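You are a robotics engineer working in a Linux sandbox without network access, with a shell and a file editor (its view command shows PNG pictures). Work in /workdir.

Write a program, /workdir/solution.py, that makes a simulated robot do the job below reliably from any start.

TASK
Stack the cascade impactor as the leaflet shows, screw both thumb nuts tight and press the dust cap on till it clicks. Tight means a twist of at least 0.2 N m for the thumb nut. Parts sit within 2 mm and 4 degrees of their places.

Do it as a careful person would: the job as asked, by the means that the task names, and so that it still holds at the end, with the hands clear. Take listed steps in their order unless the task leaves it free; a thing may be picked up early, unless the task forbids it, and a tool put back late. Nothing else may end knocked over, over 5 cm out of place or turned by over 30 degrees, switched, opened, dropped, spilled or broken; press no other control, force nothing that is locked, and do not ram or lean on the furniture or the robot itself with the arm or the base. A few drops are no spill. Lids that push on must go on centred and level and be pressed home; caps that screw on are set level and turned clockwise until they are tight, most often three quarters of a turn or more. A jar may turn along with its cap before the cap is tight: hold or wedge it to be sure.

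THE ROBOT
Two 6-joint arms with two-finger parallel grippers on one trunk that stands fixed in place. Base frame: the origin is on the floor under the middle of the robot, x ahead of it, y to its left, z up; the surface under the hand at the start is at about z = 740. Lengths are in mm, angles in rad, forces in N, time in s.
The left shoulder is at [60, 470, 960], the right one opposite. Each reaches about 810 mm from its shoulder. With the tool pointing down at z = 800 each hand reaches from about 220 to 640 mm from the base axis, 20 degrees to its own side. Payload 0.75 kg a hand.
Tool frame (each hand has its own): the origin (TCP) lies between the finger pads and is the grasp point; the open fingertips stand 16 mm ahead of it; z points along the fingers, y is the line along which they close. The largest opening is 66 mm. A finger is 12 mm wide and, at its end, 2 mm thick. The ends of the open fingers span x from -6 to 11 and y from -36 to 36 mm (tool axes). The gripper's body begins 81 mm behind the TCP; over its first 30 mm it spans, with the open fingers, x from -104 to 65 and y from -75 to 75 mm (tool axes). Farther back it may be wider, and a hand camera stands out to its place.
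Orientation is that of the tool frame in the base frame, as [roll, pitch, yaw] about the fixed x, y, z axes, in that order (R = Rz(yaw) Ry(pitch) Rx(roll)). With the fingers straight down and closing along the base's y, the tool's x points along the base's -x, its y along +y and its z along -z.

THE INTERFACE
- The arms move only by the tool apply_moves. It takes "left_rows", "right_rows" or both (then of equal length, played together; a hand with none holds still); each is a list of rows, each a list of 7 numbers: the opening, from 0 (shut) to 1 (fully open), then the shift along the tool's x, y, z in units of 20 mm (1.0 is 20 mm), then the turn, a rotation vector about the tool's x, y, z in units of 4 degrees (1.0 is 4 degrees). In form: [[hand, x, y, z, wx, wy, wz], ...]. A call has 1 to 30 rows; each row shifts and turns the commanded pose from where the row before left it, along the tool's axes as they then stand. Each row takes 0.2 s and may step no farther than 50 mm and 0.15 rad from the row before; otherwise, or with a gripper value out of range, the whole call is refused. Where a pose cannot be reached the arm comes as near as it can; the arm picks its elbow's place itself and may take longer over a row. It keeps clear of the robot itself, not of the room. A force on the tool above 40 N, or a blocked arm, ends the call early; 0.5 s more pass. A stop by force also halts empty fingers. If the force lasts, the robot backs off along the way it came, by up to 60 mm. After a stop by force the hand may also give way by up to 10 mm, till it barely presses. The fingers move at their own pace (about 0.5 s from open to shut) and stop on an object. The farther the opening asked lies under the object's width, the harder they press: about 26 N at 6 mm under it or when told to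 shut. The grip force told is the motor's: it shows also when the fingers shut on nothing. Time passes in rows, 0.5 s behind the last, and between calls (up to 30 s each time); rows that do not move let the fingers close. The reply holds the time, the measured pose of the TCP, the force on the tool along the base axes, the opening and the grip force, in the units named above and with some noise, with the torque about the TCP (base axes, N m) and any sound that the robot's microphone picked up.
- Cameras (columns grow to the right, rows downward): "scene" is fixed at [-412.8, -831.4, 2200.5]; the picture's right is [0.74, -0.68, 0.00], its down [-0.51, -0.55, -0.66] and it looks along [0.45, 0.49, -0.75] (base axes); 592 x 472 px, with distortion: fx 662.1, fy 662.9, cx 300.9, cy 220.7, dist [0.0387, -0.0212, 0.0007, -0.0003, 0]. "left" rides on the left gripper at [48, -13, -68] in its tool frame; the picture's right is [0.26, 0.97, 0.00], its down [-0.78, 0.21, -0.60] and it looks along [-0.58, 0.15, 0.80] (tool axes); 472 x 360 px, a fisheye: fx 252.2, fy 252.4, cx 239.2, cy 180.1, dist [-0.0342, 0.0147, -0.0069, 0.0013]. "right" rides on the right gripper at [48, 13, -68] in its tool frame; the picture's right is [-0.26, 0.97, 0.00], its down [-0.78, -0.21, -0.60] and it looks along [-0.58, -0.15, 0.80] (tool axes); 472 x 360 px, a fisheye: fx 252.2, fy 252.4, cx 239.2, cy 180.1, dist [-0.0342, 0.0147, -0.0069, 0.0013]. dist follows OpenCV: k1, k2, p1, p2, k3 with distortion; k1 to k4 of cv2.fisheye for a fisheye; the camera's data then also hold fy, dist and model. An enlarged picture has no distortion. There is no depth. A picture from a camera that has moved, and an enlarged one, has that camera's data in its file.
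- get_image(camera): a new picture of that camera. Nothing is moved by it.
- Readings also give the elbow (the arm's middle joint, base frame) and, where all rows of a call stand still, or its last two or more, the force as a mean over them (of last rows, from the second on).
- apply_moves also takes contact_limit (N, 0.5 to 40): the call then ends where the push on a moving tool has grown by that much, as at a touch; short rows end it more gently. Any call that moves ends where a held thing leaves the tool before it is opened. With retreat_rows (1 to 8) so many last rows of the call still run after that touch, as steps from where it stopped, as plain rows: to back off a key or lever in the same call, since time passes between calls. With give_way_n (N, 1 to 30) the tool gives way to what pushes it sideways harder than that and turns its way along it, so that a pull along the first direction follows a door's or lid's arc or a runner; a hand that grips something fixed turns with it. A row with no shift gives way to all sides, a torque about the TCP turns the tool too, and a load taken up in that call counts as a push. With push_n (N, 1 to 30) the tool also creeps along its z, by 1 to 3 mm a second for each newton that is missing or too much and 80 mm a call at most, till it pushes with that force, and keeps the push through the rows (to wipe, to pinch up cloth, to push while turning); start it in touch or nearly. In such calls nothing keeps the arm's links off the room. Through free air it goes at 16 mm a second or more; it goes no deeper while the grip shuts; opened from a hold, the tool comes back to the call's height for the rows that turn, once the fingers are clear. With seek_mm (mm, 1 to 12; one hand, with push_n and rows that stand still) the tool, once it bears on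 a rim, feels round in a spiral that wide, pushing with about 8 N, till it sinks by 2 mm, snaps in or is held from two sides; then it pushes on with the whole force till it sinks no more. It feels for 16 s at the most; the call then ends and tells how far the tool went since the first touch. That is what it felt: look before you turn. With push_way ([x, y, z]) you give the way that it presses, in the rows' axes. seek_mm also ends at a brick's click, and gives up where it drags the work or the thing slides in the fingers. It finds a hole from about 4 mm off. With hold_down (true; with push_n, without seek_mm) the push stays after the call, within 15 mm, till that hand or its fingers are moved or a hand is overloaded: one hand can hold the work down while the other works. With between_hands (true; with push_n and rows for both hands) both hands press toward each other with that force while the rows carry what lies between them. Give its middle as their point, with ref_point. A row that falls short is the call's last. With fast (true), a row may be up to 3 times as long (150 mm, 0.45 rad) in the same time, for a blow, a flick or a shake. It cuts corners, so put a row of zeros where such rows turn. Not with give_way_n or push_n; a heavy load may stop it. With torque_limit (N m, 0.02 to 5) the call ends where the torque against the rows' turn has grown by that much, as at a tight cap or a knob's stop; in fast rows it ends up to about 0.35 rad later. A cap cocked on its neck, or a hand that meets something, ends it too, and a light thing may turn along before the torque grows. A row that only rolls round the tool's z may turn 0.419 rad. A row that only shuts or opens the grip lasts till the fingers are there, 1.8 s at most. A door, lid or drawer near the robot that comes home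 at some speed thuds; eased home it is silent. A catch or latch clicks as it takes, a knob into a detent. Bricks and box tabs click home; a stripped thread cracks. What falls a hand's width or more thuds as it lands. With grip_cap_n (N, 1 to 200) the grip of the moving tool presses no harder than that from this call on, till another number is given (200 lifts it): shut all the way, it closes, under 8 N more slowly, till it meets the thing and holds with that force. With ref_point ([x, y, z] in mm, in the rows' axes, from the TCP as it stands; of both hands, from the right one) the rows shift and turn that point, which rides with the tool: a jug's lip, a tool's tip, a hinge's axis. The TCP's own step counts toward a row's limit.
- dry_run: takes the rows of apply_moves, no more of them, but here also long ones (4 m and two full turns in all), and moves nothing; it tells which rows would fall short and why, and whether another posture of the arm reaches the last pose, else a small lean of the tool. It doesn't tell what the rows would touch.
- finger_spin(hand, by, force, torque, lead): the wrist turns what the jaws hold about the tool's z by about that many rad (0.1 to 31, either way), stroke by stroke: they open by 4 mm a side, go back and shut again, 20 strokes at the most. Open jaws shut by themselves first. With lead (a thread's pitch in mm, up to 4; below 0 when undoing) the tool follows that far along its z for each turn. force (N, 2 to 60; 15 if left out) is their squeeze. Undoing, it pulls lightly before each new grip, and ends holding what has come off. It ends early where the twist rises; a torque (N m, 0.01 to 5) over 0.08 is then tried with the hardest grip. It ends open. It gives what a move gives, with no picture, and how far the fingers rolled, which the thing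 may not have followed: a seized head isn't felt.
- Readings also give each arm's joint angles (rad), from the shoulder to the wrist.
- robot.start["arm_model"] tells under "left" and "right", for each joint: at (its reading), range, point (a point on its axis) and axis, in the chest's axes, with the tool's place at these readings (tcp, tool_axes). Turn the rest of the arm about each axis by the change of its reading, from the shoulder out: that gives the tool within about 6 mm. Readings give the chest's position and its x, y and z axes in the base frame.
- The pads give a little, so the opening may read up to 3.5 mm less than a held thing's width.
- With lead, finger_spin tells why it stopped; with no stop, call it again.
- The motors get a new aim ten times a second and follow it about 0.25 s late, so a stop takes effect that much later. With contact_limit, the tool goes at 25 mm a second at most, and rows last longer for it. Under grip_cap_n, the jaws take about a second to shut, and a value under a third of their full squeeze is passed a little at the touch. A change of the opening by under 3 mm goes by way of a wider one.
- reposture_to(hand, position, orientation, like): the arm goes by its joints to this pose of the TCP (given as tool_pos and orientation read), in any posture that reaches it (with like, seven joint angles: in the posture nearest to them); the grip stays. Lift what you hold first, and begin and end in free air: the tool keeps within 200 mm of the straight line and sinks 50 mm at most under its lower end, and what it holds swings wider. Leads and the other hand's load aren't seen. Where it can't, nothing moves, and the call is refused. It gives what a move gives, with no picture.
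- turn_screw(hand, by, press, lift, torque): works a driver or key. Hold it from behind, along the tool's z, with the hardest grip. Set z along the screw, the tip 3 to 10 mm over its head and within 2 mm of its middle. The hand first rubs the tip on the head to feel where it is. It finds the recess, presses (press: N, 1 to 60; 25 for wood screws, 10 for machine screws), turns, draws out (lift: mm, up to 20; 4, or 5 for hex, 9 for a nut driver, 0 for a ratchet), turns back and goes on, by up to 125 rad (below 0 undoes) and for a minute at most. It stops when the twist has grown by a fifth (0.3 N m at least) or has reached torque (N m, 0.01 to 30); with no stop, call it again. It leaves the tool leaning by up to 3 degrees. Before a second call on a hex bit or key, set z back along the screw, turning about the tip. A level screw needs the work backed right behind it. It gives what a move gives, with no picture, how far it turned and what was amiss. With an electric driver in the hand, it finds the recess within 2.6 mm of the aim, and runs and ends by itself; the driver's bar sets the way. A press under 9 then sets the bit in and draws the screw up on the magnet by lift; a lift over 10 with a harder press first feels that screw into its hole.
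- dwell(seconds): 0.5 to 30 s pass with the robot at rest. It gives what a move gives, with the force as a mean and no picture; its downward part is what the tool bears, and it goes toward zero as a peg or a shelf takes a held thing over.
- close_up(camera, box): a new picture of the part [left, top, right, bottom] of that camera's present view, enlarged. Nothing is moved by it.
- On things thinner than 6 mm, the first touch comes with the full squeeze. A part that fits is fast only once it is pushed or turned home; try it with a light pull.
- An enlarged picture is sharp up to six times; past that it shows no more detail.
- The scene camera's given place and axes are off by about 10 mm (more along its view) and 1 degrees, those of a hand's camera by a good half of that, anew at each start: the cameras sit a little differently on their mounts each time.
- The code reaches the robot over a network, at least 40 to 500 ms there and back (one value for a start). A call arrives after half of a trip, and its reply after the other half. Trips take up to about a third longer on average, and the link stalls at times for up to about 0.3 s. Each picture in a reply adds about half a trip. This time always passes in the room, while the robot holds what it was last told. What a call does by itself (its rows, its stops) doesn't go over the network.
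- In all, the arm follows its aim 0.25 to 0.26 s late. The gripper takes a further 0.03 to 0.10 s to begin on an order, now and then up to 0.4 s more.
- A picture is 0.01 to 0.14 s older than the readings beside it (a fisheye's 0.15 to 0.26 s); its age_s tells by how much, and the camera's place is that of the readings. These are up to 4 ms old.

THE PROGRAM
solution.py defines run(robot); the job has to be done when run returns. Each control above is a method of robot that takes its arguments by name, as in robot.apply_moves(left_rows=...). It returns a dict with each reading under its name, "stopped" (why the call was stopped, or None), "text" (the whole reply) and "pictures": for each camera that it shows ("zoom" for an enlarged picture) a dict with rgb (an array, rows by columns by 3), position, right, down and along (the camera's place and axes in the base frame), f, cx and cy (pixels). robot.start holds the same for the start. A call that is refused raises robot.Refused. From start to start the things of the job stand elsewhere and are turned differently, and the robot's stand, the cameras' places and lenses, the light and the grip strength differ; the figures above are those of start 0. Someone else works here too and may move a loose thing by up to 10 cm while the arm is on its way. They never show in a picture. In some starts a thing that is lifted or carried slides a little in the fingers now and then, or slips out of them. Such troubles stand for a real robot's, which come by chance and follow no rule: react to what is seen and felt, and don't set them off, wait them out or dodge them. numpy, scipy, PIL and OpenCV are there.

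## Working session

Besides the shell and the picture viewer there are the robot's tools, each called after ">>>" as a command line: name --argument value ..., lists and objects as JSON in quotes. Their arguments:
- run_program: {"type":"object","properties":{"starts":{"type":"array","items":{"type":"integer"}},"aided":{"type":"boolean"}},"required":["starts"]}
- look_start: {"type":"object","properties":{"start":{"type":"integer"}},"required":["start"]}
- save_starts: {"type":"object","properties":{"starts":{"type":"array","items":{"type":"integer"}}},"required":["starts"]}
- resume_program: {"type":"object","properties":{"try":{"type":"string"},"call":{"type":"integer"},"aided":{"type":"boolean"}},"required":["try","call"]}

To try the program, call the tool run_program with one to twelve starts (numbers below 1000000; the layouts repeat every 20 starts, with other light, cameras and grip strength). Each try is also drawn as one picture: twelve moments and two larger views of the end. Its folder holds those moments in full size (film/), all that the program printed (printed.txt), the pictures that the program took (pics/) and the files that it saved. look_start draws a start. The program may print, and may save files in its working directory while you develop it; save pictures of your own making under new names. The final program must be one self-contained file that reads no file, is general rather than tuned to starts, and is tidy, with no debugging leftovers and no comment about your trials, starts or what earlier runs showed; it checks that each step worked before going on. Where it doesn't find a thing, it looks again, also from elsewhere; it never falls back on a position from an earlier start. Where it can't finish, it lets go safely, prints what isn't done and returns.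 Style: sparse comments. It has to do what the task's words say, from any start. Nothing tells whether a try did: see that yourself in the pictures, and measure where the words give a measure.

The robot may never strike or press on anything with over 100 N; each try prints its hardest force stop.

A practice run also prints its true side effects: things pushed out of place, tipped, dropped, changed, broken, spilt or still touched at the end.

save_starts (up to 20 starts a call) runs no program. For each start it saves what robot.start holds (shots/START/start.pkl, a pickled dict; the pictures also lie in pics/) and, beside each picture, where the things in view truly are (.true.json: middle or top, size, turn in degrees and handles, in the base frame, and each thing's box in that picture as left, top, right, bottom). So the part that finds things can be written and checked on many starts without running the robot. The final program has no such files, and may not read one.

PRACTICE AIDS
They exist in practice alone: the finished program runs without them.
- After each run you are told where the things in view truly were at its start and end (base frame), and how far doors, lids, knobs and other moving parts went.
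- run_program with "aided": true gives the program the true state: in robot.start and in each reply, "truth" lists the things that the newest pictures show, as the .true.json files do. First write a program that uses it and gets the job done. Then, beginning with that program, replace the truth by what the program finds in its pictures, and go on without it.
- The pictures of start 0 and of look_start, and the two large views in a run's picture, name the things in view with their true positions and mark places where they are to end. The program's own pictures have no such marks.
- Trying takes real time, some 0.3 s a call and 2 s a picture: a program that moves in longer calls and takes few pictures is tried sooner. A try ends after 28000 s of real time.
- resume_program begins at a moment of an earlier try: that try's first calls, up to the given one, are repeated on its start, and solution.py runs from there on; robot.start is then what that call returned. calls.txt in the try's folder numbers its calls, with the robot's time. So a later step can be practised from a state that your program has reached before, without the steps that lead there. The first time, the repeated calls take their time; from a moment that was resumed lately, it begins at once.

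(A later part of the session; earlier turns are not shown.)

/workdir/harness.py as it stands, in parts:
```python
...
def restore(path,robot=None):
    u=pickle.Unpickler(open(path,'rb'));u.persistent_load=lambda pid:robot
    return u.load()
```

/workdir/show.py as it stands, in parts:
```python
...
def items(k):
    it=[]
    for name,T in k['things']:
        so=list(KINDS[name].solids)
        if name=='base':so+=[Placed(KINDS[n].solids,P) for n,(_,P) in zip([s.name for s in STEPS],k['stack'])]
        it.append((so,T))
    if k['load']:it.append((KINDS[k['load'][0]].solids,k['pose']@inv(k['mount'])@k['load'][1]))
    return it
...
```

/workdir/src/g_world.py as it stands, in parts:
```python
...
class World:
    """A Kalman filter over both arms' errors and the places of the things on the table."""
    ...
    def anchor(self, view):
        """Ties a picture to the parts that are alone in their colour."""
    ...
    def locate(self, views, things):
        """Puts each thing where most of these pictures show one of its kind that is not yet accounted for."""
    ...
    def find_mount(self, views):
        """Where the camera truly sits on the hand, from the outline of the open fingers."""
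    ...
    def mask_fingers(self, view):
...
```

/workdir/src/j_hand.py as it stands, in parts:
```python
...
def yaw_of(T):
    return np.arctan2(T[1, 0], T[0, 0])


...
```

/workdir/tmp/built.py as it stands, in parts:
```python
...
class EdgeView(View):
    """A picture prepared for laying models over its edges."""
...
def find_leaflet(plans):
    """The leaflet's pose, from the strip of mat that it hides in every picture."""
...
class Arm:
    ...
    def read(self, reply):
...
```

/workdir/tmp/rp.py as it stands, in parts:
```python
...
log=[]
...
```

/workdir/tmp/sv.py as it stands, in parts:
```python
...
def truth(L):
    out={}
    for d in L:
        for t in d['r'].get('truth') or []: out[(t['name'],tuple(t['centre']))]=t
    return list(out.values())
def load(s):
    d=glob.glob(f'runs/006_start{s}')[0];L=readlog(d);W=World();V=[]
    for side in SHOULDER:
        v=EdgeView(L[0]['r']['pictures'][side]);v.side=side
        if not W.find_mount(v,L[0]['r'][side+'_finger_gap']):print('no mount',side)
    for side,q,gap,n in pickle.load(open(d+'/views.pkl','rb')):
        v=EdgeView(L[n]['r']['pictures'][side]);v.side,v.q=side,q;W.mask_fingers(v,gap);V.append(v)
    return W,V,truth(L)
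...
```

```bash
cd /workdir; cat src/g_world.py
```

```text
from f_colour import *
import itertools
from harness import note  # dev

# Per arm: joint offsets, sag under weight, the root's pose, the hand's pose, and what is left over nearby.
ARM_ERRORS = np.r_[[0.05] * 6, [0.003, 0.006, 0.015, 0.015], [5.0] * 3, [0.012] * 3, [1.0] * 3, [0.006] * 3,
                   [0.5] * 3, [0.002] * 3]
LEFT_OVER = slice(22, 28)
RIGID, PLAY = spread(0.1, 0.001), spread((0.6, 0.6, 0.3), (0.005, 0.005, 0.012))


def weight_torques(side, q):
    axes, points = joint_axes(side, q)
    loads = ((7.8, 0.3 * points[1] + 0.7 * points[2], 2), (7.4, (points[2] + points[3]) / 2, 3),
             (7.8, points[3] + 80 * axes[5], 6))
    torques = np.zeros(6)
    for weight, place, joints in loads:
        lever = place - points[:joints]
        torques[:joints] += weight * (axes[:joints, 1] * lever[:, 0] - axes[:joints, 0] * lever[:, 1]) / 1000
    return torques


def camera_mount(side):
    s = 1 if side == 'right' else -1
    axes = [[-0.256 * s, -0.7757, -0.577], [0.9667, -0.2053 * s, -0.1528 * s], [0, -0.5967, 0.8024]]
    return frame(rot(rotvec(axes)), [47.7, 12.65 * s, -68.3])


class Thing:
    def __init__(self, name, slot):
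        self.name, self.kind, self.slot = name, KINDS[name], slot
        self.solids = list(self.kind.solids)
        self.known = False
        self.loose, self.built_in = True, False


class World:
    """A Kalman filter over both arms' errors and the places of the things on the table."""

    def __init__(self):
        n = len(ARM_ERRORS)
        self.arm_slot = {'left': slice(0, n), 'right': slice(n, 2 * n)}
        names = [name for name, kind in KINDS.items() for _ in range(kind.count)]
        self.things = [Thing(name, slice(2 * n + 3 * k, 2 * n + 3 * k + 3)) for k, name in enumerate(names)]
        self.base = self.named('base')[0]
        self.rigid, self.rings, self.yoke = list(self.base.solids), [], []
        self.mount = {side: camera_mount(side) for side in SHOULDER}
        self.x = np.zeros(2 * n + 3 * len(names))
        self.leaflet = None
        self.loosen()

    def named(self, name):
        return [t for t in self.things if t.name == name]

    def on_table(self):
        return [t for t in self.things if t.known and t.loose]

    def build_in(self, part, place):
        placed = Placed(part.solids, frame(None, place))
        {'thumb nut': self.rigid, 'yoke bar': self.yoke}.get(part.name, self.rings).append(placed)
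        self.base.solids.append(placed)
        part.built_in = True

    def covers(self, thing, point):
        return distance(thing.solids, apply(inv(self.pose(thing)), (*point[:2], TABLE + 7))) < 5

    def loosen(self):
        self.P = np.diag(np.square(np.r_[ARM_ERRORS, ARM_ERRORS, [30, 30, 0.2] * len(self.things)]))
        self.last_q = {}

    def put(self, thing, T, doubt):
        k = thing.slot
        self.x[k], self.P[k], self.P[:, k] = (*T[:2, 3], np.arctan2(T[1, 0], T[0, 0])), 0, 0
        self.P[k, k] = np.diag(np.square([doubt, doubt, doubt / 100]))
        thing.known = True

    def unsettle(self, thing, doubt):
        self.P[thing.slot, thing.slot] += np.diag(np.square([doubt, doubt, doubt / 100]))

    def pose(self, thing):
        x, y, yaw = self.x[thing.slot]
        return frame(rot_z(yaw), (x, y, TABLE))

    def ends(self, side, e):
        root = frame(None, SHOULDER[side]) @ frame(rot(e[13:16]), e[10:13]) @ frame(None, -SHOULDER[side])
        return root, frame(rot(e[19:22]), e[16:19])

    def bend(self, side, q, e):
        return e[:6] + np.r_[0, e[6:10], 0] * weight_torques(side, q)

    def tool(self, side, q, e=None):
        """The tool's true pose at these joint readings."""
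        e = self.x[self.arm_slot[side]] if e is None else e
        root, hand = self.ends(side, e)
        return nudge(root @ forward(side, q + self.bend(side, q, e)) @ hand, e[LEFT_OVER])

    def camera(self, view):
        return self.tool(view.side, view.q) @ self.mount[view.side]

    def joints(self, side, T, near=None, margin=0.02):
        """The joint readings at which the tool truly has this pose."""
        e = self.x[self.arm_slot[side]]
        root, hand = self.ends(side, e)
        true = inverse(side, inv(root) @ nudge(T, -e[LEFT_OVER]) @ inv(hand), near)
        if true is None:
            return None
        q = true - self.bend(side, true - e[:6], e)
        straight = np.arctan2(UPPER_ARM[0], UPPER_ARM[2])
        free = np.all(q > Q_LOW + margin) and np.all(q < Q_HIGH - margin)
        return q if free and min(q[2], true[2]) > straight + 0.1 + 2 * margin else None

    def enter(self, view):
        """Lets the left-over error fade with the way travelled since this arm's last picture."""
        side = view.side
        keep = np.exp(-np.linalg.norm(view.q - self.last_q.get(side, view.q + 9)) / 0.7)
        k = np.arange(len(self.x))[self.arm_slot[side]][LEFT_OVER]
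        self.x[k] *= keep
        self.P[k] *= keep
        self.P[:, k] *= keep
        self.P[k, k] += (1.06 - keep**2) * ARM_ERRORS[LEFT_OVER] ** 2
        self.last_q[side] = view.q
        e = self.x[self.arm_slot[side]]
        T = self.tool(side, view.q)
        view.sway = np.stack([difference(self.tool(side, view.q, e + d), T) / d.sum()
                              for d in np.diag(ARM_ERRORS / 100)], 1)
        view.pose = T @ self.mount[side]

    def sensitivity(self, view, thing):
        """How the thing's seeming pose in this picture depends on the state."""
        lever = self.pose(thing)[:3, 3] - (view.pose @ inv(self.mount[view.side]))[:3, 3]
        A = np.zeros((6, len(self.x)))
        A[:, self.arm_slot[view.side]] = -np.r_[view.sway[:3] + np.cross(view.sway[3:].T, lever).T, view.sway[3:]]
        A[[0, 1, 5], thing.slot] = np.eye(3)
        return A

    def block(self, view, thing, solids):
        """Tells the picture what may stand between its camera and these solids of a thing."""
        eye, goal = view.pose[:3, 3], self.pose(thing)[:3, 3]
        line = np.linspace(eye, goal, 15)
        rest = [s for s in thing.solids if s not in solids]
        view.blockers = view.carried + [(rest, inv(view.pose) @ self.pose(thing))] * bool(rest)
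        for other in self.on_table():
            T = self.pose(other)
            low = line[line[:, 2] < TABLE + other.kind.height + 5]
            if other is not thing and np.linalg.norm(T[:2, 3] - eye[:2]) < np.linalg.norm((goal - eye)[:2]) + 30 and \
                    np.linalg.norm(low[:, :2] - T[:2, 3], axis=1).min() < other.kind.radius + thing.kind.radius:
                view.blockers.append((other.solids, inv(view.pose) @ T))

    def measure(self, view, thing, start=None, solids=None):
        """Fits a thing, or some of its solids, where it is expected or at `start`."""
        T, solids = self.pose(thing), solids or thing.solids
        self.block(view, thing, solids)
        A = self.sensitivity(view, thing)
        slack = A @ self.P @ A.T + spread(0.4, 0.004)
        far = np.linalg.norm(T[:3, 3] - view.pose[:3, 3])
        if start is None:
            doubt = np.sqrt(np.linalg.eigvalsh(slack[:3, :3])[-1])
            start = T
            if doubt * view.f[0] / far > 0.8 and thing is not self.base:
                start = view.search(solids, T, int(np.clip(3 * doubt * view.f[0] / far, 3, 16)))[1]
        widths = (4, 3, 2, 1.5, 1, 1) if thing is self.base else (2.5, 1.5, 1, 1)
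        return view.fit(solids, start, 2 * slack, T, widths)

    def absorb(self, view, thing, fit, floor=spread(0.15, 0.01)):
        """Takes a fit into the filter, unless it is poor or contradicts what is known."""
        if fit.match < 0.4 or (fit.points < 45 if thing is self.base else fit.shown < 0.5):
            return False
        A, floor = self.sensitivity(view, thing), floor.copy()
        sight = fit.pose[:3, 3] - view.pose[:3, 3]
        floor[:3, :3] += (np.outer(sight, sight) * (0.35 / thing.kind.radius) ** 2 + 0.2**2 * np.eye(3)) * (sight @ sight) / view.f[0] ** 2
        temper = np.linalg.inv(np.eye(6) + fit.information @ floor)
        H = temper @ fit.information
        b = H @ difference(fit.pose, self.pose(thing)) + temper @ fit.slope
        C = A @ self.P @ A.T
        S = np.linalg.inv(np.eye(6) + H @ C)
        if (S @ b) @ (C + floor) @ (S @ b) > 40:
            return False
        gain = self.P @ A.T @ S
        self.x += gain @ b
        self.P -= gain @ H @ A @ self.P
        self.P = (self.P + self.P.T) / 2
        view.pose = self.camera(view)
        return True

    def confirm(self, view, thing):
        fit = self.measure(view, thing)
        if thing is not self.base:
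            return self.absorb(view, thing, fit)
        # The parts on the base have play, so each group of them is fitted by itself.
        seen = inv(view.pose) @ fit.pose
        return any([self.absorb(view, thing, self.measure(view, thing, view.pose @ seen, solids), floor)
                    for solids, floor in ((self.rings, PLAY), (self.yoke, PLAY), (self.rigid, RIGID)) if solids])

    def candidates(self, view, plan, thing):
        """Fits of such a thing wherever the picture shows one standing on the table, best first."""
        name, kind, solids = thing.name, thing.kind, thing.solids
        view.blockers = view.carried
        if name == 'yoke bar':
            guesses = [[frame(rot_z(yaw), (*p, TABLE))] for p, yaw in plan.bars()]
        elif name == 'base' and len(solids) > len(kind.solids):
            last = self.pose(thing)
            guesses = [[frame(rot_z(turn) @ last[:3, :3], (*p, TABLE)) for turn in np.radians(np.arange(-40, 41, 4))]
                       for p in plan.covered(last[:2, 3], 125, 38)]
        elif name == 'base':
            eye = view.pose[:3, 3]
            guesses = [[frame(rot_z(yaw), (*(p + (eye[:2] - p) * 12 / (eye[2] - TABLE)), TABLE))
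                        for yaw in np.radians(np.arange(0, 180, 4))] for p in plan.spots(kind.zones)[:2]]
        else:
            guesses = [[frame(None, (*p, TABLE))] for p in plan.spots(kind.zones)]
        fits = []
        for group in guesses:
            outline = solids[:2] if name == 'base' else solids
            reach = int((14 if name == 'base' else 8) * view.f[0] / np.linalg.norm(group[0][:3, 3] - view.pose[:3, 3]))
            T = max((view.search(outline, T, reach, (0.96, 1.0, 1.04)) for T in group), key=lambda found: found[0])[1]
            fit = view.fit(outline, T, spread(8.0, (0.02, 0.02, 0.1)))
            if name == 'base':
                fit = view.fit(solids, fit.pose, spread(8.0, (0.02, 0.02, 0.1)), widths=(4, 3, 2, 1.5, 1, 1))
            if fit.match > 0.42 and fit.shown > 0.6:
                fits.append(fit)
        return sorted(fits, key=lambda fit: -fit.match)

    def anchor(self, view):
        """Ties a picture to the parts that are alone in their colour."""
        self.enter(view)
        plan, to_camera = Plan(view), inv(view.pose)
        found = [(thing, self.candidates(view, plan, thing)) for thing in self.things if thing.name in LANDMARKS]
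        for thing, fits in sorted((f for f in found if f[1]), key=lambda f: -f[1][0].match):
            T = view.pose @ to_camera @ fits[0].pose
            was_known = thing.known
            if not was_known:
                self.put(thing, T, 30.0)
            thing.known = self.absorb(view, thing, self.measure(view, thing, T)) or was_known

    def locate(self, views, things):
        """Puts each thing where most of these pictures show one of its kind that is not yet accounted for."""
        for view in views:
            view.pose = self.camera(view)
        plans, sightings = [Plan(view) for view in views], {}
        for thing in things:
            thing.known = False
        for thing in things:
            if thing.name not in sightings:
                sightings[thing.name] = [f for pair in zip(views, plans) for f in self.candidates(*pair, thing)]
            fits = [f for f in sightings[thing.name] if not any(self.covers(t, f.pose[:3, 3]) for t in self.on_table())]
            groups = [[g for g in fits if np.linalg.norm(g.pose[:2, 3] - f.pose[:2, 3]) < 12] for f in fits]
            if groups:
                best = max(groups, key=lambda group: sum(f.match**3 for f in group))
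                self.put(thing, max(best, key=lambda f: f.match * f.information[0, 0]).pose, 5.0)
        return plans

    def survey(self, views):
        for view in views:
            self.anchor(view)
        self.leaflet = find_leaflet(self.locate(views, self.things))
        self.loosen()
        for view in views:
            self.update(view)

    def review(self, views):
        """Finds anew what these pictures do not show in its place."""
        for thing in self.on_table():
            self.unsettle(thing, 1.0)
        seen = [thing for view in views for thing in self.update(view)]
        lost = [thing for thing in self.things if thing.loose and seen.count(thing) < 2]
        note('review', [(t.name, seen.count(t)) for t in self.things if t.loose], 'lost', [t.name for t in lost])  # dev
        if lost:
            self.locate(views, lost)
            for view, thing in itertools.product(views, lost):
                thing.known = thing.known or thing in seen
                if thing.known:
                    self.enter(view)
                    self.confirm(view, thing)
        note('found', [(t.name, t.known, self.x[t.slot]) for t in lost])  # dev

    def update(self, view, first=()):
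        """Refines the state on the nearest things in a picture; gives those that it shows where expected."""
        self.enter(view)
        far = {t: np.linalg.norm(self.pose(t)[:3, 3] - view.pose[:3, 3]) for t in self.on_table()}
        near = sorted((t for t in far if far[t] < 460), key=lambda t: (t not in first, far[t]))
        return [t for t in near if self.confirm(view, t)]

    def find_mount(self, views):
        """Where the camera truly sits on the hand, from the outline of the open fingers."""
        nominal, fits = camera_mount(views[0].side), []
        for view in views:
            view.pose, fingers = nominal, [Fingers(view.gap)]
            T = view.search(fingers, np.eye(4), 45, np.arange(0.84, 1.19, 0.02))[1]
            fits.append(view.fit(fingers, T, spread(5.0, 0.006), np.eye(4)))
        best = max(f.match for f in fits)
        shift = np.median([difference(f.pose, np.eye(4)) for f in fits if f.match >= 0.9 * best], 0)
        self.mount[views[0].side] = inv(nudge(np.eye(4), shift)) @ nominal

    def mask_fingers(self, view):
        to_camera, gap = inv(self.mount[view.side]), view.gap
        view.blockers = view.carried = [([SolidFingers(gap)], to_camera)]
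        covered = np.zeros((view.h, view.w), np.uint8)
        for side in (-1, 1):
            rings = Fingers(gap).sections(side)
            rings = np.concatenate([rings, (rings + rings[:, [1, 3, 0, 2]]) / 2], 1)
            for pair in zip(rings, rings[1:]):
                uv = view.project(apply(to_camera, np.vstack(pair)))
                cv2.fillConvexPoly(covered, cv2.convexHull(np.clip(uv, -3000, 3000).astype(np.int32)), 1)
        view.uncovered = 1 - cv2.dilate(covered, np.ones((7, 7), np.uint8))
```

```bash
cd /workdir; cut -c1-220 runs/024_start16/out.txt | head -60; cat runs/024_start16/printed.txt | cut -c1-300 | tail -20; ls runs/024_start16
```

```text
29 == filter holder right [5.4 0.8 3.9] [120.  111.7  57.    0.    0.8]
32 look right [] 7 [ 0.7 -0.4 -0.3 -5.9 -2.7 -3.3]
34 look right [] 2 [-0.4 -0.2 -0.6 -1.3  2.2  0.6]
38 at grip [ 0.4 -1.   0.7  0.7 -3.4  2.2]
41 load [0.62, 0.54, 0.62] [ 0.1 -0.2 -0.6  0.2 -0.2 -0.4] 49.0
41 look right [] 2 [-0.1 -0.1  0.5  0.8  0.5  0.2]
43 load [0.64, 0.64, 0.53] [ 0.   0.2 -0.1 -0.2 -0.2  0.3] 49.0
43 look right [] 1 [ 0.2  0.  -0.1 -3.7 -2.  -0.8]
45 load [0.66, 0.66, 0.56] [ 0.  -0.  -0.2  0.   0.1 -0. ] 49.0
45 look right [] 4 [ 0.1  0.3 -0.6  0.1  1.1  0.3]
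45 sight 0.72 529 [ 0.1 -0.1 -0.5  0.   0.1  0.9]
45 sight 0.76 290 [ 0.  -0.1 -0.   0.1 -0.   1.3]
45 sight 0.72 529 [ 0.1 -0.1 -0.5  0.   0.1  0.9]
45 sight 0.76 290 [ 0.  -0.1 -0.   0.1 -0.   1.3]
48 above [-0.   0.1  7.7  0.8  3.4 -2.2] [-0.7 -0.5 -0.4]
49 down [ 0.4 -0.2  0.3  2.9 -3.2 -0. ] [ 0.8 -0.7  0.9]
49 centred [0. 0.] [ 0.4 -0.2  0.3]
51 look right [] 2 [ 0.   0.1  0.1  0.7 -0.1 -0.2]
51 load [0.63, 0.63, 0.6] [-0.1  0.1 -0.2 -0.1 -0.   0.1] 54.0
51 seat [ 0.5 -0.1  0.3] [-0.1 -0.2]
53 == collection plate right [9.6 0.4 2.6] [10.  80.  45.   0.  33.8]
56 look right [] 4 [ 1.8  0.2 -0.3  1.3 -3.7 -4.9]
58 look right [] 2 [-0.2 -0.2 -0.9 -1.   1.9  1.8]
62 at grip [ 0.   0.4  1.4  3.7 -1.5  2.8]
65 load [0.75, 0.75, 0.67] [-0.1 -0.  -0.4  0.1 -0.3 -0.1] 48.8
65 look right [] 3 [ 0.3 -0.3  0.4 -0.7 -1.7  2. ]
68 load [0.77, 0.77, 0.7] [ 0.1  0.1 -0.  -0.1  0.1  0.1] 48.8
68 look right [] 2 [ 0.3  0.1  0.4 -0.9 -1.2 -2.7]
69 SETBACK right arm: stopped in row 6 (right hand): the force on the tool passed its limit at 44 N (the readings are from after the stop); the commanded pose is now the measured one
73 SETBACK right arm: stopped in row 7 (right hand): the force on the tool passed its limit at 51 N (the readings are from after the stop); the commanded pose is now the measured one
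77 SETBACK right arm: stopped in row 8 (right hand): the force on the tool passed its limit at 50 N (the readings are from after the stop); the commanded pose is now the measured one
81 SETBACK right arm: stopped in row 7 (right hand): the force on the tool passed its limit at 55 N (the readings are from after the stop); the commanded pose is now the measured one
85 SETBACK right arm: stopped in row 8 (right hand): the force on the tool passed its limit at 52 N (the readings are from after the stop); the commanded pose is now the measured one
89 SETBACK right arm: stopped in row 8 (right hand): the force on the tool passed its limit at 54 N (the readings are from after the stop); the commanded pose is now the measured one
93 SETBACK right arm: stopped in row 8 (right hand): the force on the tool passed its limit at 53 N (the readings are from after the stop); the commanded pose is now the measured one
Setback: right arm: stopped in row 6 (right hand): the force on the tool passed its limit at 44 N (the readings are from after the stop); the commanded pose is now the measured one
Setback: right arm: stopped in row 7 (right hand): the force on the tool passed its limit at 51 N (the readings are from after the stop); the commanded pose is now the measured one
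Setback: right arm: stopped in row 8 (right hand): the force on the tool passed its limit at 50 N (the readings are from after the stop); the commanded pose is now the measured one
Setback: right arm: stopped in row 7 (right hand): the force on the tool passed its limit at 55 N (the readings are from after the stop); the commanded pose is now the measured one
Setback: right arm: stopped in row 8 (right hand): the force on the tool passed its limit at 52 N (the readings are from after the stop); the commanded pose is now the measured one
Setback: right arm: stopped in row 8 (right hand): the force on the tool passed its limit at 54 N (the readings are from after the stop); the commanded pose is now the measured one
Setback: right arm: stopped in row 8 (right hand): the force on the tool passed its limit at 53 N (the readings are from after the stop); the commanded pose is now the measured one
right arm: stopped in row 7 (right hand): the force on the tool passed its limit at 53 N (the readings are from after the stop); the commanded pose is now the measured one
Not done: collection plate, blue stage, collection plate, green stage, collection plate, yellow stage, collection plate, red stage, inlet cone, yoke bar, thumb nut, thumb nut, dust cap.
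calls.txt
film
film.png
log.pkl
looks.pkl
out.txt
pics
printed.txt
solution.py
state_0_28.pkl
state_1_52.pkl
state_x_69.pkl
state_x_73.pkl
state_x_77.pkl
state_x_81.pkl
state_x_85.pkl
state_x_89.pkl
state_x_93.pkl
```

```bash
cd /workdir; cat tmp/mv.py; cat harness.py; sed -n 64,75p runs/024_start16/calls.txt | cut -c1-200; OMP_NUM_THREADS=1 python tmp/mv.py 024_start16 right 64 74
```

```text
import sys;sys.path[:0]=['/workdir/src','/workdir']
from harness import *
from l_fit import *
np.set_printoptions(precision=1,suppress=True,linewidth=200)
L=readlog('runs/'+sys.argv[1]);side=sys.argv[2]
class R: start=L[0]['r']
a=Arm(side,R,None);C=None
for d in L[int(sys.argv[3]):int(sys.argv[4])]:
    r=d['r']
    if d['name']!='apply_moves' or side+'_rows' not in d['kw']:continue
    a.read(r);T=forward(side,a.q)
    if C is None:C=T;q0=a.q;T0=T
    else:
      for w in d['kw'][side+'_rows']:C=C@frame(rot(np.array(w[4:])*ROW_TURN),np.array(w[1:4])*20)
    print(d['n'],len(d['kw'][side+'_rows']),'cmd',C[:3,3],'meas',T[:3,3],'dq',(a.q-q0)*1000,r[side+'_finger_gap'],r[side+'_ft_force'],r.get('heard') or '',(r['stopped'] or '')[:20]);q0=a.q
print(a.q*57.3)
import pickle,time
class Logged:
    def __init__(self,robot):
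        self._r=robot;self.start=robot.start;self.Refused=robot.Refused;self.n=0;CUR[0]=self;self._f=open('log.pkl','wb')
        self._put(dict(n=0,name='start',kw={},r=dict(robot.start)))
    def _put(self,d):
        d['wall']=time.time();pickle.dump(d,self._f);self._f.flush()
    def __getattr__(self,name):
        if name.startswith('_'):raise AttributeError(name)
        fn=getattr(self._r,name)
        def call(**kw):
            r=fn(**kw);self.n+=1
            self._put(dict(n=self.n,name=name,kw=kw,r=dict(r)))
            return r
        return call
def readlog(d):
    out=[]
    with open(d+'/log.pkl','rb') as f:
        while 1:
            try:out.append(pickle.load(f))
            except (EOFError,pickle.UnpicklingError):return out
CUR=[None]
def note(*a,view=None,hand=None):
    import numpy as np
    r=CUR[0]
    if r is None:
        print(*a);return
    with np.printoptions(precision=1,suppress=True,linewidth=220):
        with open('out.txt','a') as f:print(r.n,*a,file=f)
    if view is not None:
        w=hand.world
        with open('looks.pkl','ab') as f:
            pickle.dump(dict(n=r.n,side=view.side,q=view.q,gap=view.gap,pose=view.pose,mount=w.mount[view.side],
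              things=[(t.name,w.pose(t)) for t in w.on_table()],stack=[(getattr(s,'name',None),s.pose) for s in w.base.solids[4:]],
              load=(hand.arm.load.name,hand.arm.grip) if hand.arm.load else None),f)
class P(pickle.Pickler):
    def persistent_id(self,o):return 'robot' if isinstance(o,Logged) else None
def save(job,tag):
    with open(f'state_{tag}_{CUR[0].n}.pkl','wb') as f:P(f).dump(job)
def restore(path,robot=None):
    u=pickle.Unpickler(open(path,'rb'));u.persistent_load=lambda pid:robot
    return u.load()
64 147.3 s apply_moves
65 147.4 s get_image
66 155.0 s apply_moves
67 159.7 s apply_moves
68 159.7 s get_image
69 162.0 s apply_moves
70 163.0 s apply_moves
71 164.0 s apply_moves
72 167.8 s apply_moves
73 170.8 s apply_moves
74 171.8 s apply_moves
75 172.8 s apply_moves
64 10 cmd [441.3  31.7 800.7] meas [441.3  31.7 800.7] dq [0. 0. 0. 0. 0. 0.] 48.8 [1.8, 4.3, -1.8]  
66 30 cmd [521.6 -26.2 906.5] meas [520.2 -25.7 915.2] dq [ -407.   -138.   -265.6  1240.5   236.3 -1988.2] 48.8 [-7.1, -5.5, -1.3]  
67 20 cmd [565.3 -46.3 799.2] meas [560.9 -33.5 813.4] dq [-145.7  214.3   61.3  603.5 -221.9 -978.5] 48.8 [-4.0, -0.5, 8.5]  
69 15 cmd [565.3 -46.7 763. ] meas [562.5 -29.6 815.9] dq [  3.5   1.5  -2.9  19.6 -14.8  29.2] 48.8 [-8.2, -4.9, 5.0]  stopped in row 6 (ri
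71 2 cmd [565.3 -46.7 763. ] meas [560.3 -30.1 813.2] dq [  0.8  -1.4  11.3   5.4  -2.5 -34. ] 48.8 [3.5, 2.2, 1.5]  
72 16 cmd [567.2 -42.2 824.7] meas [561.6 -29.2 872.6] dq [   0.2 -103.4    5.1  -51.6   44.2   56. ] 48.8 [6.0, 3.5, -0.8]  
73 11 cmd [ 631.2 -116.3  768.5] meas [586.4 -45.8 861. ] dq [-38.1  39.4 -29.8  16.  -30.6  28.8] 48.8 [-2.2, -2.0, 4.5]  stopped in row 7 (ri
[ 29.8  54.1  54.2  49.   45.  -73.9]
```

View /workdir/runs/024_start16/film.png

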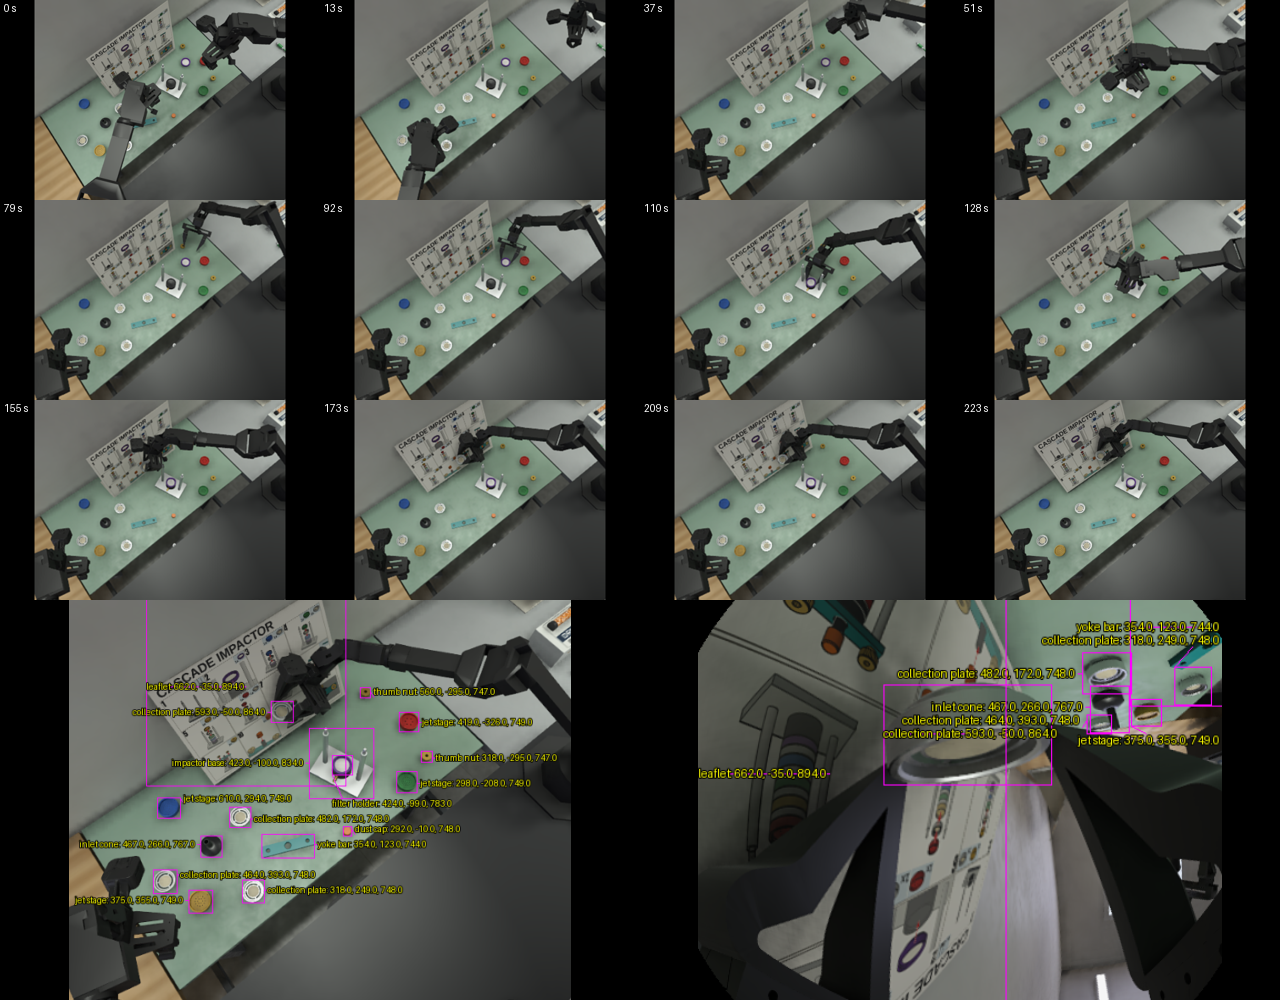

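```bash
cd /workdir; cat src/f_colour.py; cat > tmp/lf.py <<'E'
import sys,glob;sys.path[:0]=['/workdir/src','/workdir']
from harness import *
from l_fit import *
np.set_printoptions(precision=1,suppress=True,linewidth=200)
TR=pickle.load(open('tmp/truth.pkl','rb'))
for d in sorted(glob.glob('runs/02[1-9]_start*')):
    s=glob.glob(d+'/state_0_*')
    if not s:continue
    try:job=restore(s[0])
    except Exception as e:print(d,e);continue
    k=int(d.split('start')[1])%20
    t=[t for t in TR[k] if 'leaflet' in t['name']][0]
    L=job.world.leaflet
    print(d,L[:3,3],np.degrees(yaw_of(L)).round(1),{a:b for a,b in t.items() if a not in('box','name')})
E
OMP_NUM_THREADS=1 python tmp/lf.py
```

```text
from e_fit import *
from c_kin import *

TABLE = 740.0
LEAFLET_HALF_WIDTH, LEAFLET_HEIGHT, LEAFLET_LEAN = 210.0, 296.0, np.radians(15)
CELL = 2.0
GRID_X, GRID_Y = np.arange(150, 780, CELL), np.arange(-640, 640, CELL)
GRID = np.stack(np.meshgrid(GRID_X, GRID_Y, indexing='ij'), -1)
# Hue range (degrees) and saturation range in log colour ratios, balanced on the mat.
HUES = {'mat': (185, 255, 0.09, 0.25), 'green': (202, 240, 0.25, 9), 'teal': (160, 200, 0.2, 9),
        'blue': (100, 155, 0.25, 9), 'purple': (40, 90, 0.2, 9), 'red': (340, 380, 0.28, 9),
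        'orange': (300, 335, 0.4, 9), 'yellow': (255, 300, 0.23, 9), 'beige': (272, 320, 0.09, 0.23)}


class Plan:
    """A picture laid flat on the table, with each cell sorted by colour."""

    def __init__(self, view, height=12.0):
        uv = view.pixel(np.dstack([GRID, np.full(GRID.shape[:2], TABLE + height)]))
        eye = view.pose[:3, 3]
        self.seen = view.shows(uv) & (sample(view.uncovered, uv) > 0)
        self.seen &= np.linalg.norm(GRID - eye[:2], axis=-1) < 1.5 * (eye[2] - TABLE)
        tone = np.log(sample(view.smooth, uv) + 6)
        tint, light = tone[..., ::2] - tone[..., 1:2], tone.max(-1)
        mat_tint, mat_light = np.array([-0.17, -0.12]), 5.0
        for width in (0.11, 0.06, 0.04):
            like = self.seen & (np.linalg.norm(tint - mat_tint, axis=-1) < width)
            if like.sum() > 200:
                mat_tint, mat_light = np.median(tint[like], 0), np.median(light[like])
        tint = tint - mat_tint - [0.125, 0.105]
        hue, vivid = np.degrees(np.arctan2(tint[..., 1], tint[..., 0])), np.linalg.norm(tint, axis=-1)
        self.colour = {name: self.seen & ((hue - a) % 360 < b - a) & (vivid > low) & (vivid <= high)
                       for name, (a, b, low, high) in HUES.items()}
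        dark = light < mat_light - 0.7
        self.colour['black'] = self.seen & dark & (vivid < 0.2)
        self.colour['grey'] = self.seen & ~dark & (vivid < 0.09)

    def spots(self, zones):
        """Places where every zone (colours, inner and outer radius, share wanted) is met, best first."""
        masks = [np.any([self.colour[c] for c in zone[0].split()], 0) for zone in zones]
        reach = int(zones[0][2] / CELL) * 2 + 1
        score = 1.0 * (cv2.blur(masks[0] * 1.0, (reach, reach)) > 0.1)
        for mask, (_, inner, outer, share) in zip(masks, zones):
            k = np.arange(60)
            radii = np.sqrt(np.linspace(inner**2, outer**2, len(k))) / CELL
            i, j = np.nonzero(score)
            probes = (np.clip(i[:, None] + np.round(radii * np.cos(2.4 * k)).astype(int), 0, len(GRID_X) - 1),
                      np.clip(j[:, None] + np.round(radii * np.sin(2.4 * k)).astype(int), 0, len(GRID_Y) - 1))
            seen = self.seen[probes].mean(1)
            found = mask[probes].mean(1) / (seen + 0.05)
            score[i, j] *= np.where((found > share) & (seen > 0.55), found, 0)
        score = cv2.GaussianBlur(score, (0, 0), 1.5)
        out = []
        while score.max() > 0.005 and len(out) < 6:
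            out.append(GRID[np.unravel_index(score.argmax(), score.shape)])
            score[np.linalg.norm(GRID - out[-1], axis=-1) < 30] = 0
        return out

    def covered(self, near, reach, radius):
        """Places near a point around which no mat shows."""
        free = cv2.distanceTransform((~cv2.medianBlur(self.colour['mat'].astype(np.uint8), 5).astype(bool)).astype(np.uint8),
                                     cv2.DIST_L2, 3) * CELL
        merit = (self.seen & (free > radius) & (free < radius + 20)) * (reach - np.linalg.norm(GRID - near, axis=-1))
        out = []
        while merit.max() > 0 and len(out) < 8:
            out.append(GRID[np.unravel_index(merit.argmax(), merit.shape)])
            merit[np.linalg.norm(GRID - out[-1], axis=-1) < 18] = 0
        return out

    def bars(self):
        """Middles and directions of long teal patches."""
        count, labels = cv2.connectedComponents(self.colour['teal'].astype(np.uint8))
        out = []
        for k in np.flatnonzero(np.bincount(labels.ravel(), minlength=count) * CELL**2 > 1500):
            if k:
                middle, size, angle = cv2.minAreaRect(GRID[labels == k].astype(np.float32))
                if 105 < max(size) < 150 and min(size) < 45:
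                    out.append((np.array(middle), np.radians(angle + 90 * (size[1] > size[0]))))
        return out


def find_leaflet(plans):
    """The leaflet's pose, from the strip of mat that it hides in every picture."""
    mat = sum(p.colour['mat'] * 1.0 for p in plans) / np.clip(sum(p.seen * 1.0 for p in plans), 1, 3)
    mat = np.minimum(mat, 1).astype(np.float32)
    x, y = np.mgrid[-40:41, -125:126] * CELL
    found = []
    for yaw in np.radians(np.arange(-10, 11, 2)):
        depth, across = x * np.cos(yaw) + y * np.sin(yaw), np.abs(y * np.cos(yaw) - x * np.sin(yaw))
        under = (depth > 0) & (depth < 40) & (across < LEAFLET_HALF_WIDTH)
        around = (depth > -25) & (depth < 40) & (across < LEAFLET_HALF_WIDTH + 25)
        score = cv2.filter2D(mat, -1, (around - 3.0 * under).astype(np.float32), borderType=cv2.BORDER_CONSTANT)
        found.append((score.max(), yaw, *GRID[np.unravel_index(score.argmax(), score.shape)]))
    _, yaw, x, y = max(found)
    return frame(rot_z(yaw), (x, y, TABLE))


Kind = namedtuple('Kind', 'solids count zones radius height width tip_height')


def stage(colour):
    return Kind(SHAPES['stage'], 1, [(colour, 0, 14, 0.6), (colour, 16, 23, 0.6), ('mat', 34, 42, 0.35)], 25, 19, 50, 6.5)


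KINDS = {
    'red stage': stage('red'), 'blue stage': stage('blue'), 'yellow stage': stage('yellow'),
    'filter holder': Kind(SHAPES['filter'], 1, [('purple', 19, 25, 0.5), ('mat', 34, 42, 0.35)], 25, 16, 50, 5.5),
    'green stage': stage('green'),
    'yoke bar': Kind(SHAPES['yoke'], 1, None, 63, 9, 26, 2.0),
    'dust cap': Kind(SHAPES['cap'], 1, [('orange', 0, 8, 0.6), ('mat', 20, 27, 0.45)], 10, 15, 20, 4.0),
    'base': Kind(SHAPES['base'], 1, [('black', 0, 24, 0.35), ('grey', 34, 44, 0.35), ('mat', 85, 100, 0.3)],
                 84, ROD_TOP, 0, 0),
    'inlet cone': Kind(SHAPES['cone'], 1, [('black', 0, 23, 0.6), ('mat', 34, 42, 0.35)], 25, 55, 50, 5.0),
    'collection plate': Kind(SHAPES['plate'], 4, [('beige', 0, 10, 0.5), ('grey black', 16, 24, 0.3),
                                                  ('mat', 34, 42, 0.35)], 25, 16, 50, 5.5),
    'thumb nut': Kind(SHAPES['nut'], 2, [('yellow beige', 6, 12, 0.5), ('mat', 21, 28, 0.5)], 13.5, 15, 27, 5.0),
}
LANDMARKS = ('red stage', 'blue stage', 'yellow stage', 'green stage', 'filter holder', 'yoke bar')
runs/021_start0 [512. -30. 740.] 0.0 {'centre': [575.0, -32.0, 888.0], 'size': [420.0, 115.0, 296.0], 'yaw': -89.0, 'tilt': 0, 'foot_top_z': [740.0, 1036.0]}
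runs/021_start1 [520. -82. 740.] 0.0 {'centre': [583.0, -80.0, 888.0], 'size': [420.0, 115.0, 296.0], 'yaw': -90.0, 'tilt': 0, 'foot_top_z': [740.0, 1036.0]}
runs/021_start2 [476.  22. 740.] 0.0 {'centre': [533.0, 20.0, 888.0], 'size': [420.0, 115.0, 296.0], 'yaw': -90.0, 'tilt': 0, 'foot_top_z': [740.0, 1036.0]}
runs/021_start3 [530. -78. 740.] 0.0 {'centre': [586.0, -81.0, 888.0], 'size': [420.0, 115.0, 296.0], 'yaw': -89.0, 'tilt': 0, 'foot_top_z': [740.0, 1036.0]}
runs/021_start4 [614. -72. 740.] 0.0 {'centre': [683.0, -80.0, 888.0], 'size': [420.0, 115.0, 296.0], 'yaw': -90.0, 'tilt': 0, 'foot_top_z': [740.0, 1036.0]}
runs/021_start6 [626. -24. 740.] 0.0 {'centre': [683.0, -13.0, 888.0], 'size': [420.0, 115.0, 296.0], 'yaw': -91.0, 'tilt': 0, 'foot_top_z': [740.0, 1036.0]}
runs/024_start10 [ 570. -122.  740.] -2.0 {'centre': [624.0, -133.0, 888.0], 'size': [420.0, 115.0, 296.0], 'yaw': -92.0, 'tilt': 0, 'foot_top_z': [740.0, 1036.0]}
runs/024_start11 [528. -26. 740.] 0.0 {'centre': [583.0, -30.0, 888.0], 'size': [420.0, 115.0, 296.0], 'yaw': -90.0, 'tilt': 0, 'foot_top_z': [740.0, 1036.0]}
runs/024_start13 [528.  22. 740.] 0.0 {'centre': [583.0, 20.0, 888.0], 'size': [420.0, 115.0, 296.0], 'yaw': -90.0, 'tilt': 0, 'foot_top_z': [740.0, 1036.0]}
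runs/024_start14 [528. -78. 740.] 0.0 {'centre': [583.0, -80.0, 888.0], 'size': [420.0, 115.0, 296.0], 'yaw': -90.0, 'tilt': 0, 'foot_top_z': [740.0, 1036.0]}
runs/024_start15 [574.  48. 740.] 0.0 {'centre': [634.0, 51.0, 888.0], 'size': [420.0, 115.0, 296.0], 'yaw': -90.0, 'tilt': 0, 'foot_top_z': [740.0, 1036.0]}
runs/024_start16 [678. 264. 740.] 0.0 {'centre': [619.0, -42.0, 888.0], 'size': [420.0, 115.0, 296.0], 'yaw': -86.0, 'tilt': 0, 'foot_top_z': [740.0, 1036.0]}
runs/024_start18 [618.  18. 740.] 0.0 {'centre': [683.0, 20.0, 888.0], 'size': [420.0, 115.0, 296.0], 'yaw': -90.0, 'tilt': 0, 'foot_top_z': [740.0, 1036.0]}
runs/024_start19 [576.  10. 740.] 0.0 {'centre': [633.0, 20.0, 888.0], 'size': [420.0, 115.0, 296.0], 'yaw': -90.0, 'tilt': 0, 'foot_top_z': [740.0, 1036.0]}
runs/024_start2 [476.  14. 740.] 0.0 {'centre': [533.0, 20.0, 888.0], 'size': [420.0, 115.0, 296.0], 'yaw': -90.0, 'tilt': 0, 'foot_top_z': [740.0, 1036.0]}
runs/024_start3 [530. -80. 740.] 0.0 {'centre': [586.0, -81.0, 888.0], 'size': [420.0, 115.0, 296.0], 'yaw': -89.0, 'tilt': 0, 'foot_top_z': [740.0, 1036.0]}
runs/024_start5 [582.  -2. 740.] 0.0 {'centre': [640.0, 0.0, 888.0], 'size': [420.0, 115.0, 296.0], 'yaw': -90.0, 'tilt': 0, 'foot_top_z': [740.0, 1036.0]}
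runs/024_start7 [512.  96. 740.] 0.0 {'centre': [574.0, 94.0, 888.0], 'size': [420.0, 115.0, 296.0], 'yaw': -90.0, 'tilt': 0, 'foot_top_z': [740.0, 1036.0]}
```

```bash
cd /workdir; cat tmp/rp.py; cat > tmp/lf2.py <<'E'
import sys,glob;sys.path[:0]=['/workdir/src','/workdir']
from harness import *
from l_fit import *
import g_world,f_colour
np.set_printoptions(precision=1,suppress=True,linewidth=200)
def readn(d,n):
    out=[]
    with open(d+'/log.pkl','rb') as f:
        for _ in range(n):out.append(pickle.load(f))
    return out
def tour(run):
    L=readn('runs/'+run,29)
    class R: start=L[0]['r']
    w=World();arms={s:Arm(s,R,w) for s in SHOULDER};views=[]
    for d in L[1:]:
        r=d['r']
        if d['name']=='get_image':
            a=arms[d['kw']['camera']];v=EdgeView(r['pictures'][a.side]);v.side,v.q,v.gap=a.side,a.q,a.gap;views.append(v)
        else:
            for a in arms.values():a.read(r)
    for s in SHOULDER:w.find_mount([v for v in views if v.side==s])
    for v in views:w.mask_fingers(v)
    return w,views
if __name__=='__main__':
  for run in sys.argv[1:]:
    w,views=tour(run)
    for v in views:w.anchor(v)
    plans=w.locate(views,w.things)
    pickle.dump([(p.seen,p.colour['mat'],v.pose) for p,v in zip(plans,views)],open(f'tmp/plans_{run}.pkl','wb'))
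    print(run,find_leaflet(plans)[:3,3])
E
export OMP_NUM_THREADS=1; (python tmp/lf2.py 024_start16 024_start10 024_start11 024_start13 024_start14 024_start15 024_start18 024_start19 024_start2 & python tmp/lf2.py 024_start3 024_start5 024_start7 021_start0 021_start1 021_start2 021_start3 021_start4 021_start6; wait)
cat > tmp/lf3.py <<'E'
import pickle,sys,numpy as np,cv2
ims=[]
for run in sys.argv[1:]:
    P=pickle.load(open(f'tmp/plans_{run}.pkl','rb'))
    seen=sum(p[0]*1.0 for p in P);mat=sum(p[1]*1.0 for p in P)
    m=np.minimum(mat/np.clip(seen,1,3),1)
    im=np.dstack([(seen==0)*120,m*255,(seen>0)*(1-m)*120]).astype(np.uint8)
    ims.append(im[::-1,::-1])
cv2.imwrite('tmp/a.png',np.vstack([np.hstack(ims[i:i+2]) for i in range(0,len(ims),2)]))
E
python tmp/lf3.py 024_start16 024_start10 024_start18 024_start2
```

```text
# offline replay of the looks of an aided try through the present EKF; errors of (seat - load) at looks near the base
import sys,glob,re;sys.path[:0]=['/workdir/src','/workdir']
import harness
from harness import *
from l_fit import *
import l_fit,j_hand,g_world,k_job
from show import looks
np.set_printoptions(precision=1,suppress=True,linewidth=250)
for m in (l_fit,j_hand,g_world,k_job):m.note=lambda *a,**k:None
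def patch(job):
    W=job.world;s=W.base.solids;s[:4]=SHAPES['base'];W.rigid,W.rings,W.yoke=s[:4]+s[15:17],s[4:14],s[14:15]
d='runs/'+sys.argv[1];L=readlog(d);K=looks(d)
st=sorted((int(re.search(r'_(\d+)\.pkl',f).group(1)),f) for f in glob.glob(d+'/state_*'))
log=[]
ab=World.absorb
def absorb(self,view,thing,fit,*a):
    r=ab(self,view,thing,fit,*a)
    if thing is self.base:log.append(f"{fit.match:.2f}/{fit.points}{'' if r else 'X'}")
    return r
World.absorb=absorb
for (n0,f),(n1,_) in zip(st,st[1:]):
    job=restore(f);patch(job);W=job.world
    if job.done not in map(int,sys.argv[2:]):continue
    step=STEPS[job.done];cnt=0
    for n in sorted(k for k in K if n0<k<=n1):
        k=K[n];hand=job.hands[k['side']=='right'];arm=hand.arm;arm.q,arm.gap=k['q'],k['gap']
        v=EdgeView(L[n]['r']['pictures'][k['side']]);v.side,v.q,v.gap=k['side'],k['q'],k['gap'];W.mask_fingers(v)
        if k['load']:v.carried.append((KINDS[k['load'][0]].solids,inv(k['mount'])@k['load'][1]))
        near=np.linalg.norm(arm.pose[:3,3]-job.seat(step)[:3,3])<110
        for t in W.things:
            if t.name==step.name:t.loose=False
        if near:W.unsettle(W.base,0.7)
        log.clear();seen=W.update(v,[W.base] if near else [])
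        if near and k['load']:
            tr=L[n]['r']['truth'];p=arm.pose[:3,3]
            t=min((t for t in tr if t['name'].split()[-1]==step.name.split()[-1]),key=lambda t:np.linalg.norm(p-t['centre']));b=[t for t in tr if 'base' in t['name']][0]
            B=frame(rot_z(np.radians(b['yaw'])),(*b['centre'][:2],739.3))
            if abs(B[0,0]-W.pose(W.base)[0,0])+abs(B[1,0]-W.pose(W.base)[1,0])>1:B=B@frame(rot_z(np.pi))
            true=apply(B,(step.along,0,step.level))-t['centre'];H=rot_z(heading_of(arm.pose)).T
            c=apply(arm.pose@k['load'][1],(0,0,KINDS[step.name].height/2))
            so=[RODS[step.along>0]] if 'nut' in step.name else RODS if 'cap' not in step.name else W.rings[-1:]
            W.block(v,W.base,so);F=v.fit(so,W.pose(W.base),spread((2,2,.7),(.0005,.0005,.01)),widths=(4,3,2,1.5,1,1))
            print(n,step.name[:6],round(np.degrees(np.pi-tilt(arm.pose))),' '.join(log),'ekf',H@(job.seat(step)[:3,3]-c-true),'yaw %.1f'%np.degrees(yaw_of(inv(B)@W.pose(W.base))),'peg',H@(apply(F.pose,(step.along,0,step.level))-c-true),f'{F.match:.2f}/{F.points}');cnt+=1
        elif cnt:break
024_start3 [530. -80. 740.]
024_start5 [582.  -2. 740.]
024_start7 [512.  96. 740.]
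021_start0 [512. -30. 740.]
021_start1 [520. -82. 740.]
021_start2 [476.  22. 740.]
021_start3 [530. -78. 740.]
021_start4 [614. -72. 740.]
021_start6 [626. -24. 740.]
024_start16 [678. 264. 740.]
024_start10 [ 570. -122.  740.]
024_start11 [528. -26. 740.]
024_start13 [528.  22. 740.]
024_start14 [528. -78. 740.]
024_start15 [574.  48. 740.]
024_start18 [618.  18. 740.]
024_start19 [576.  10. 740.]
024_start2 [476.  14. 740.]
```

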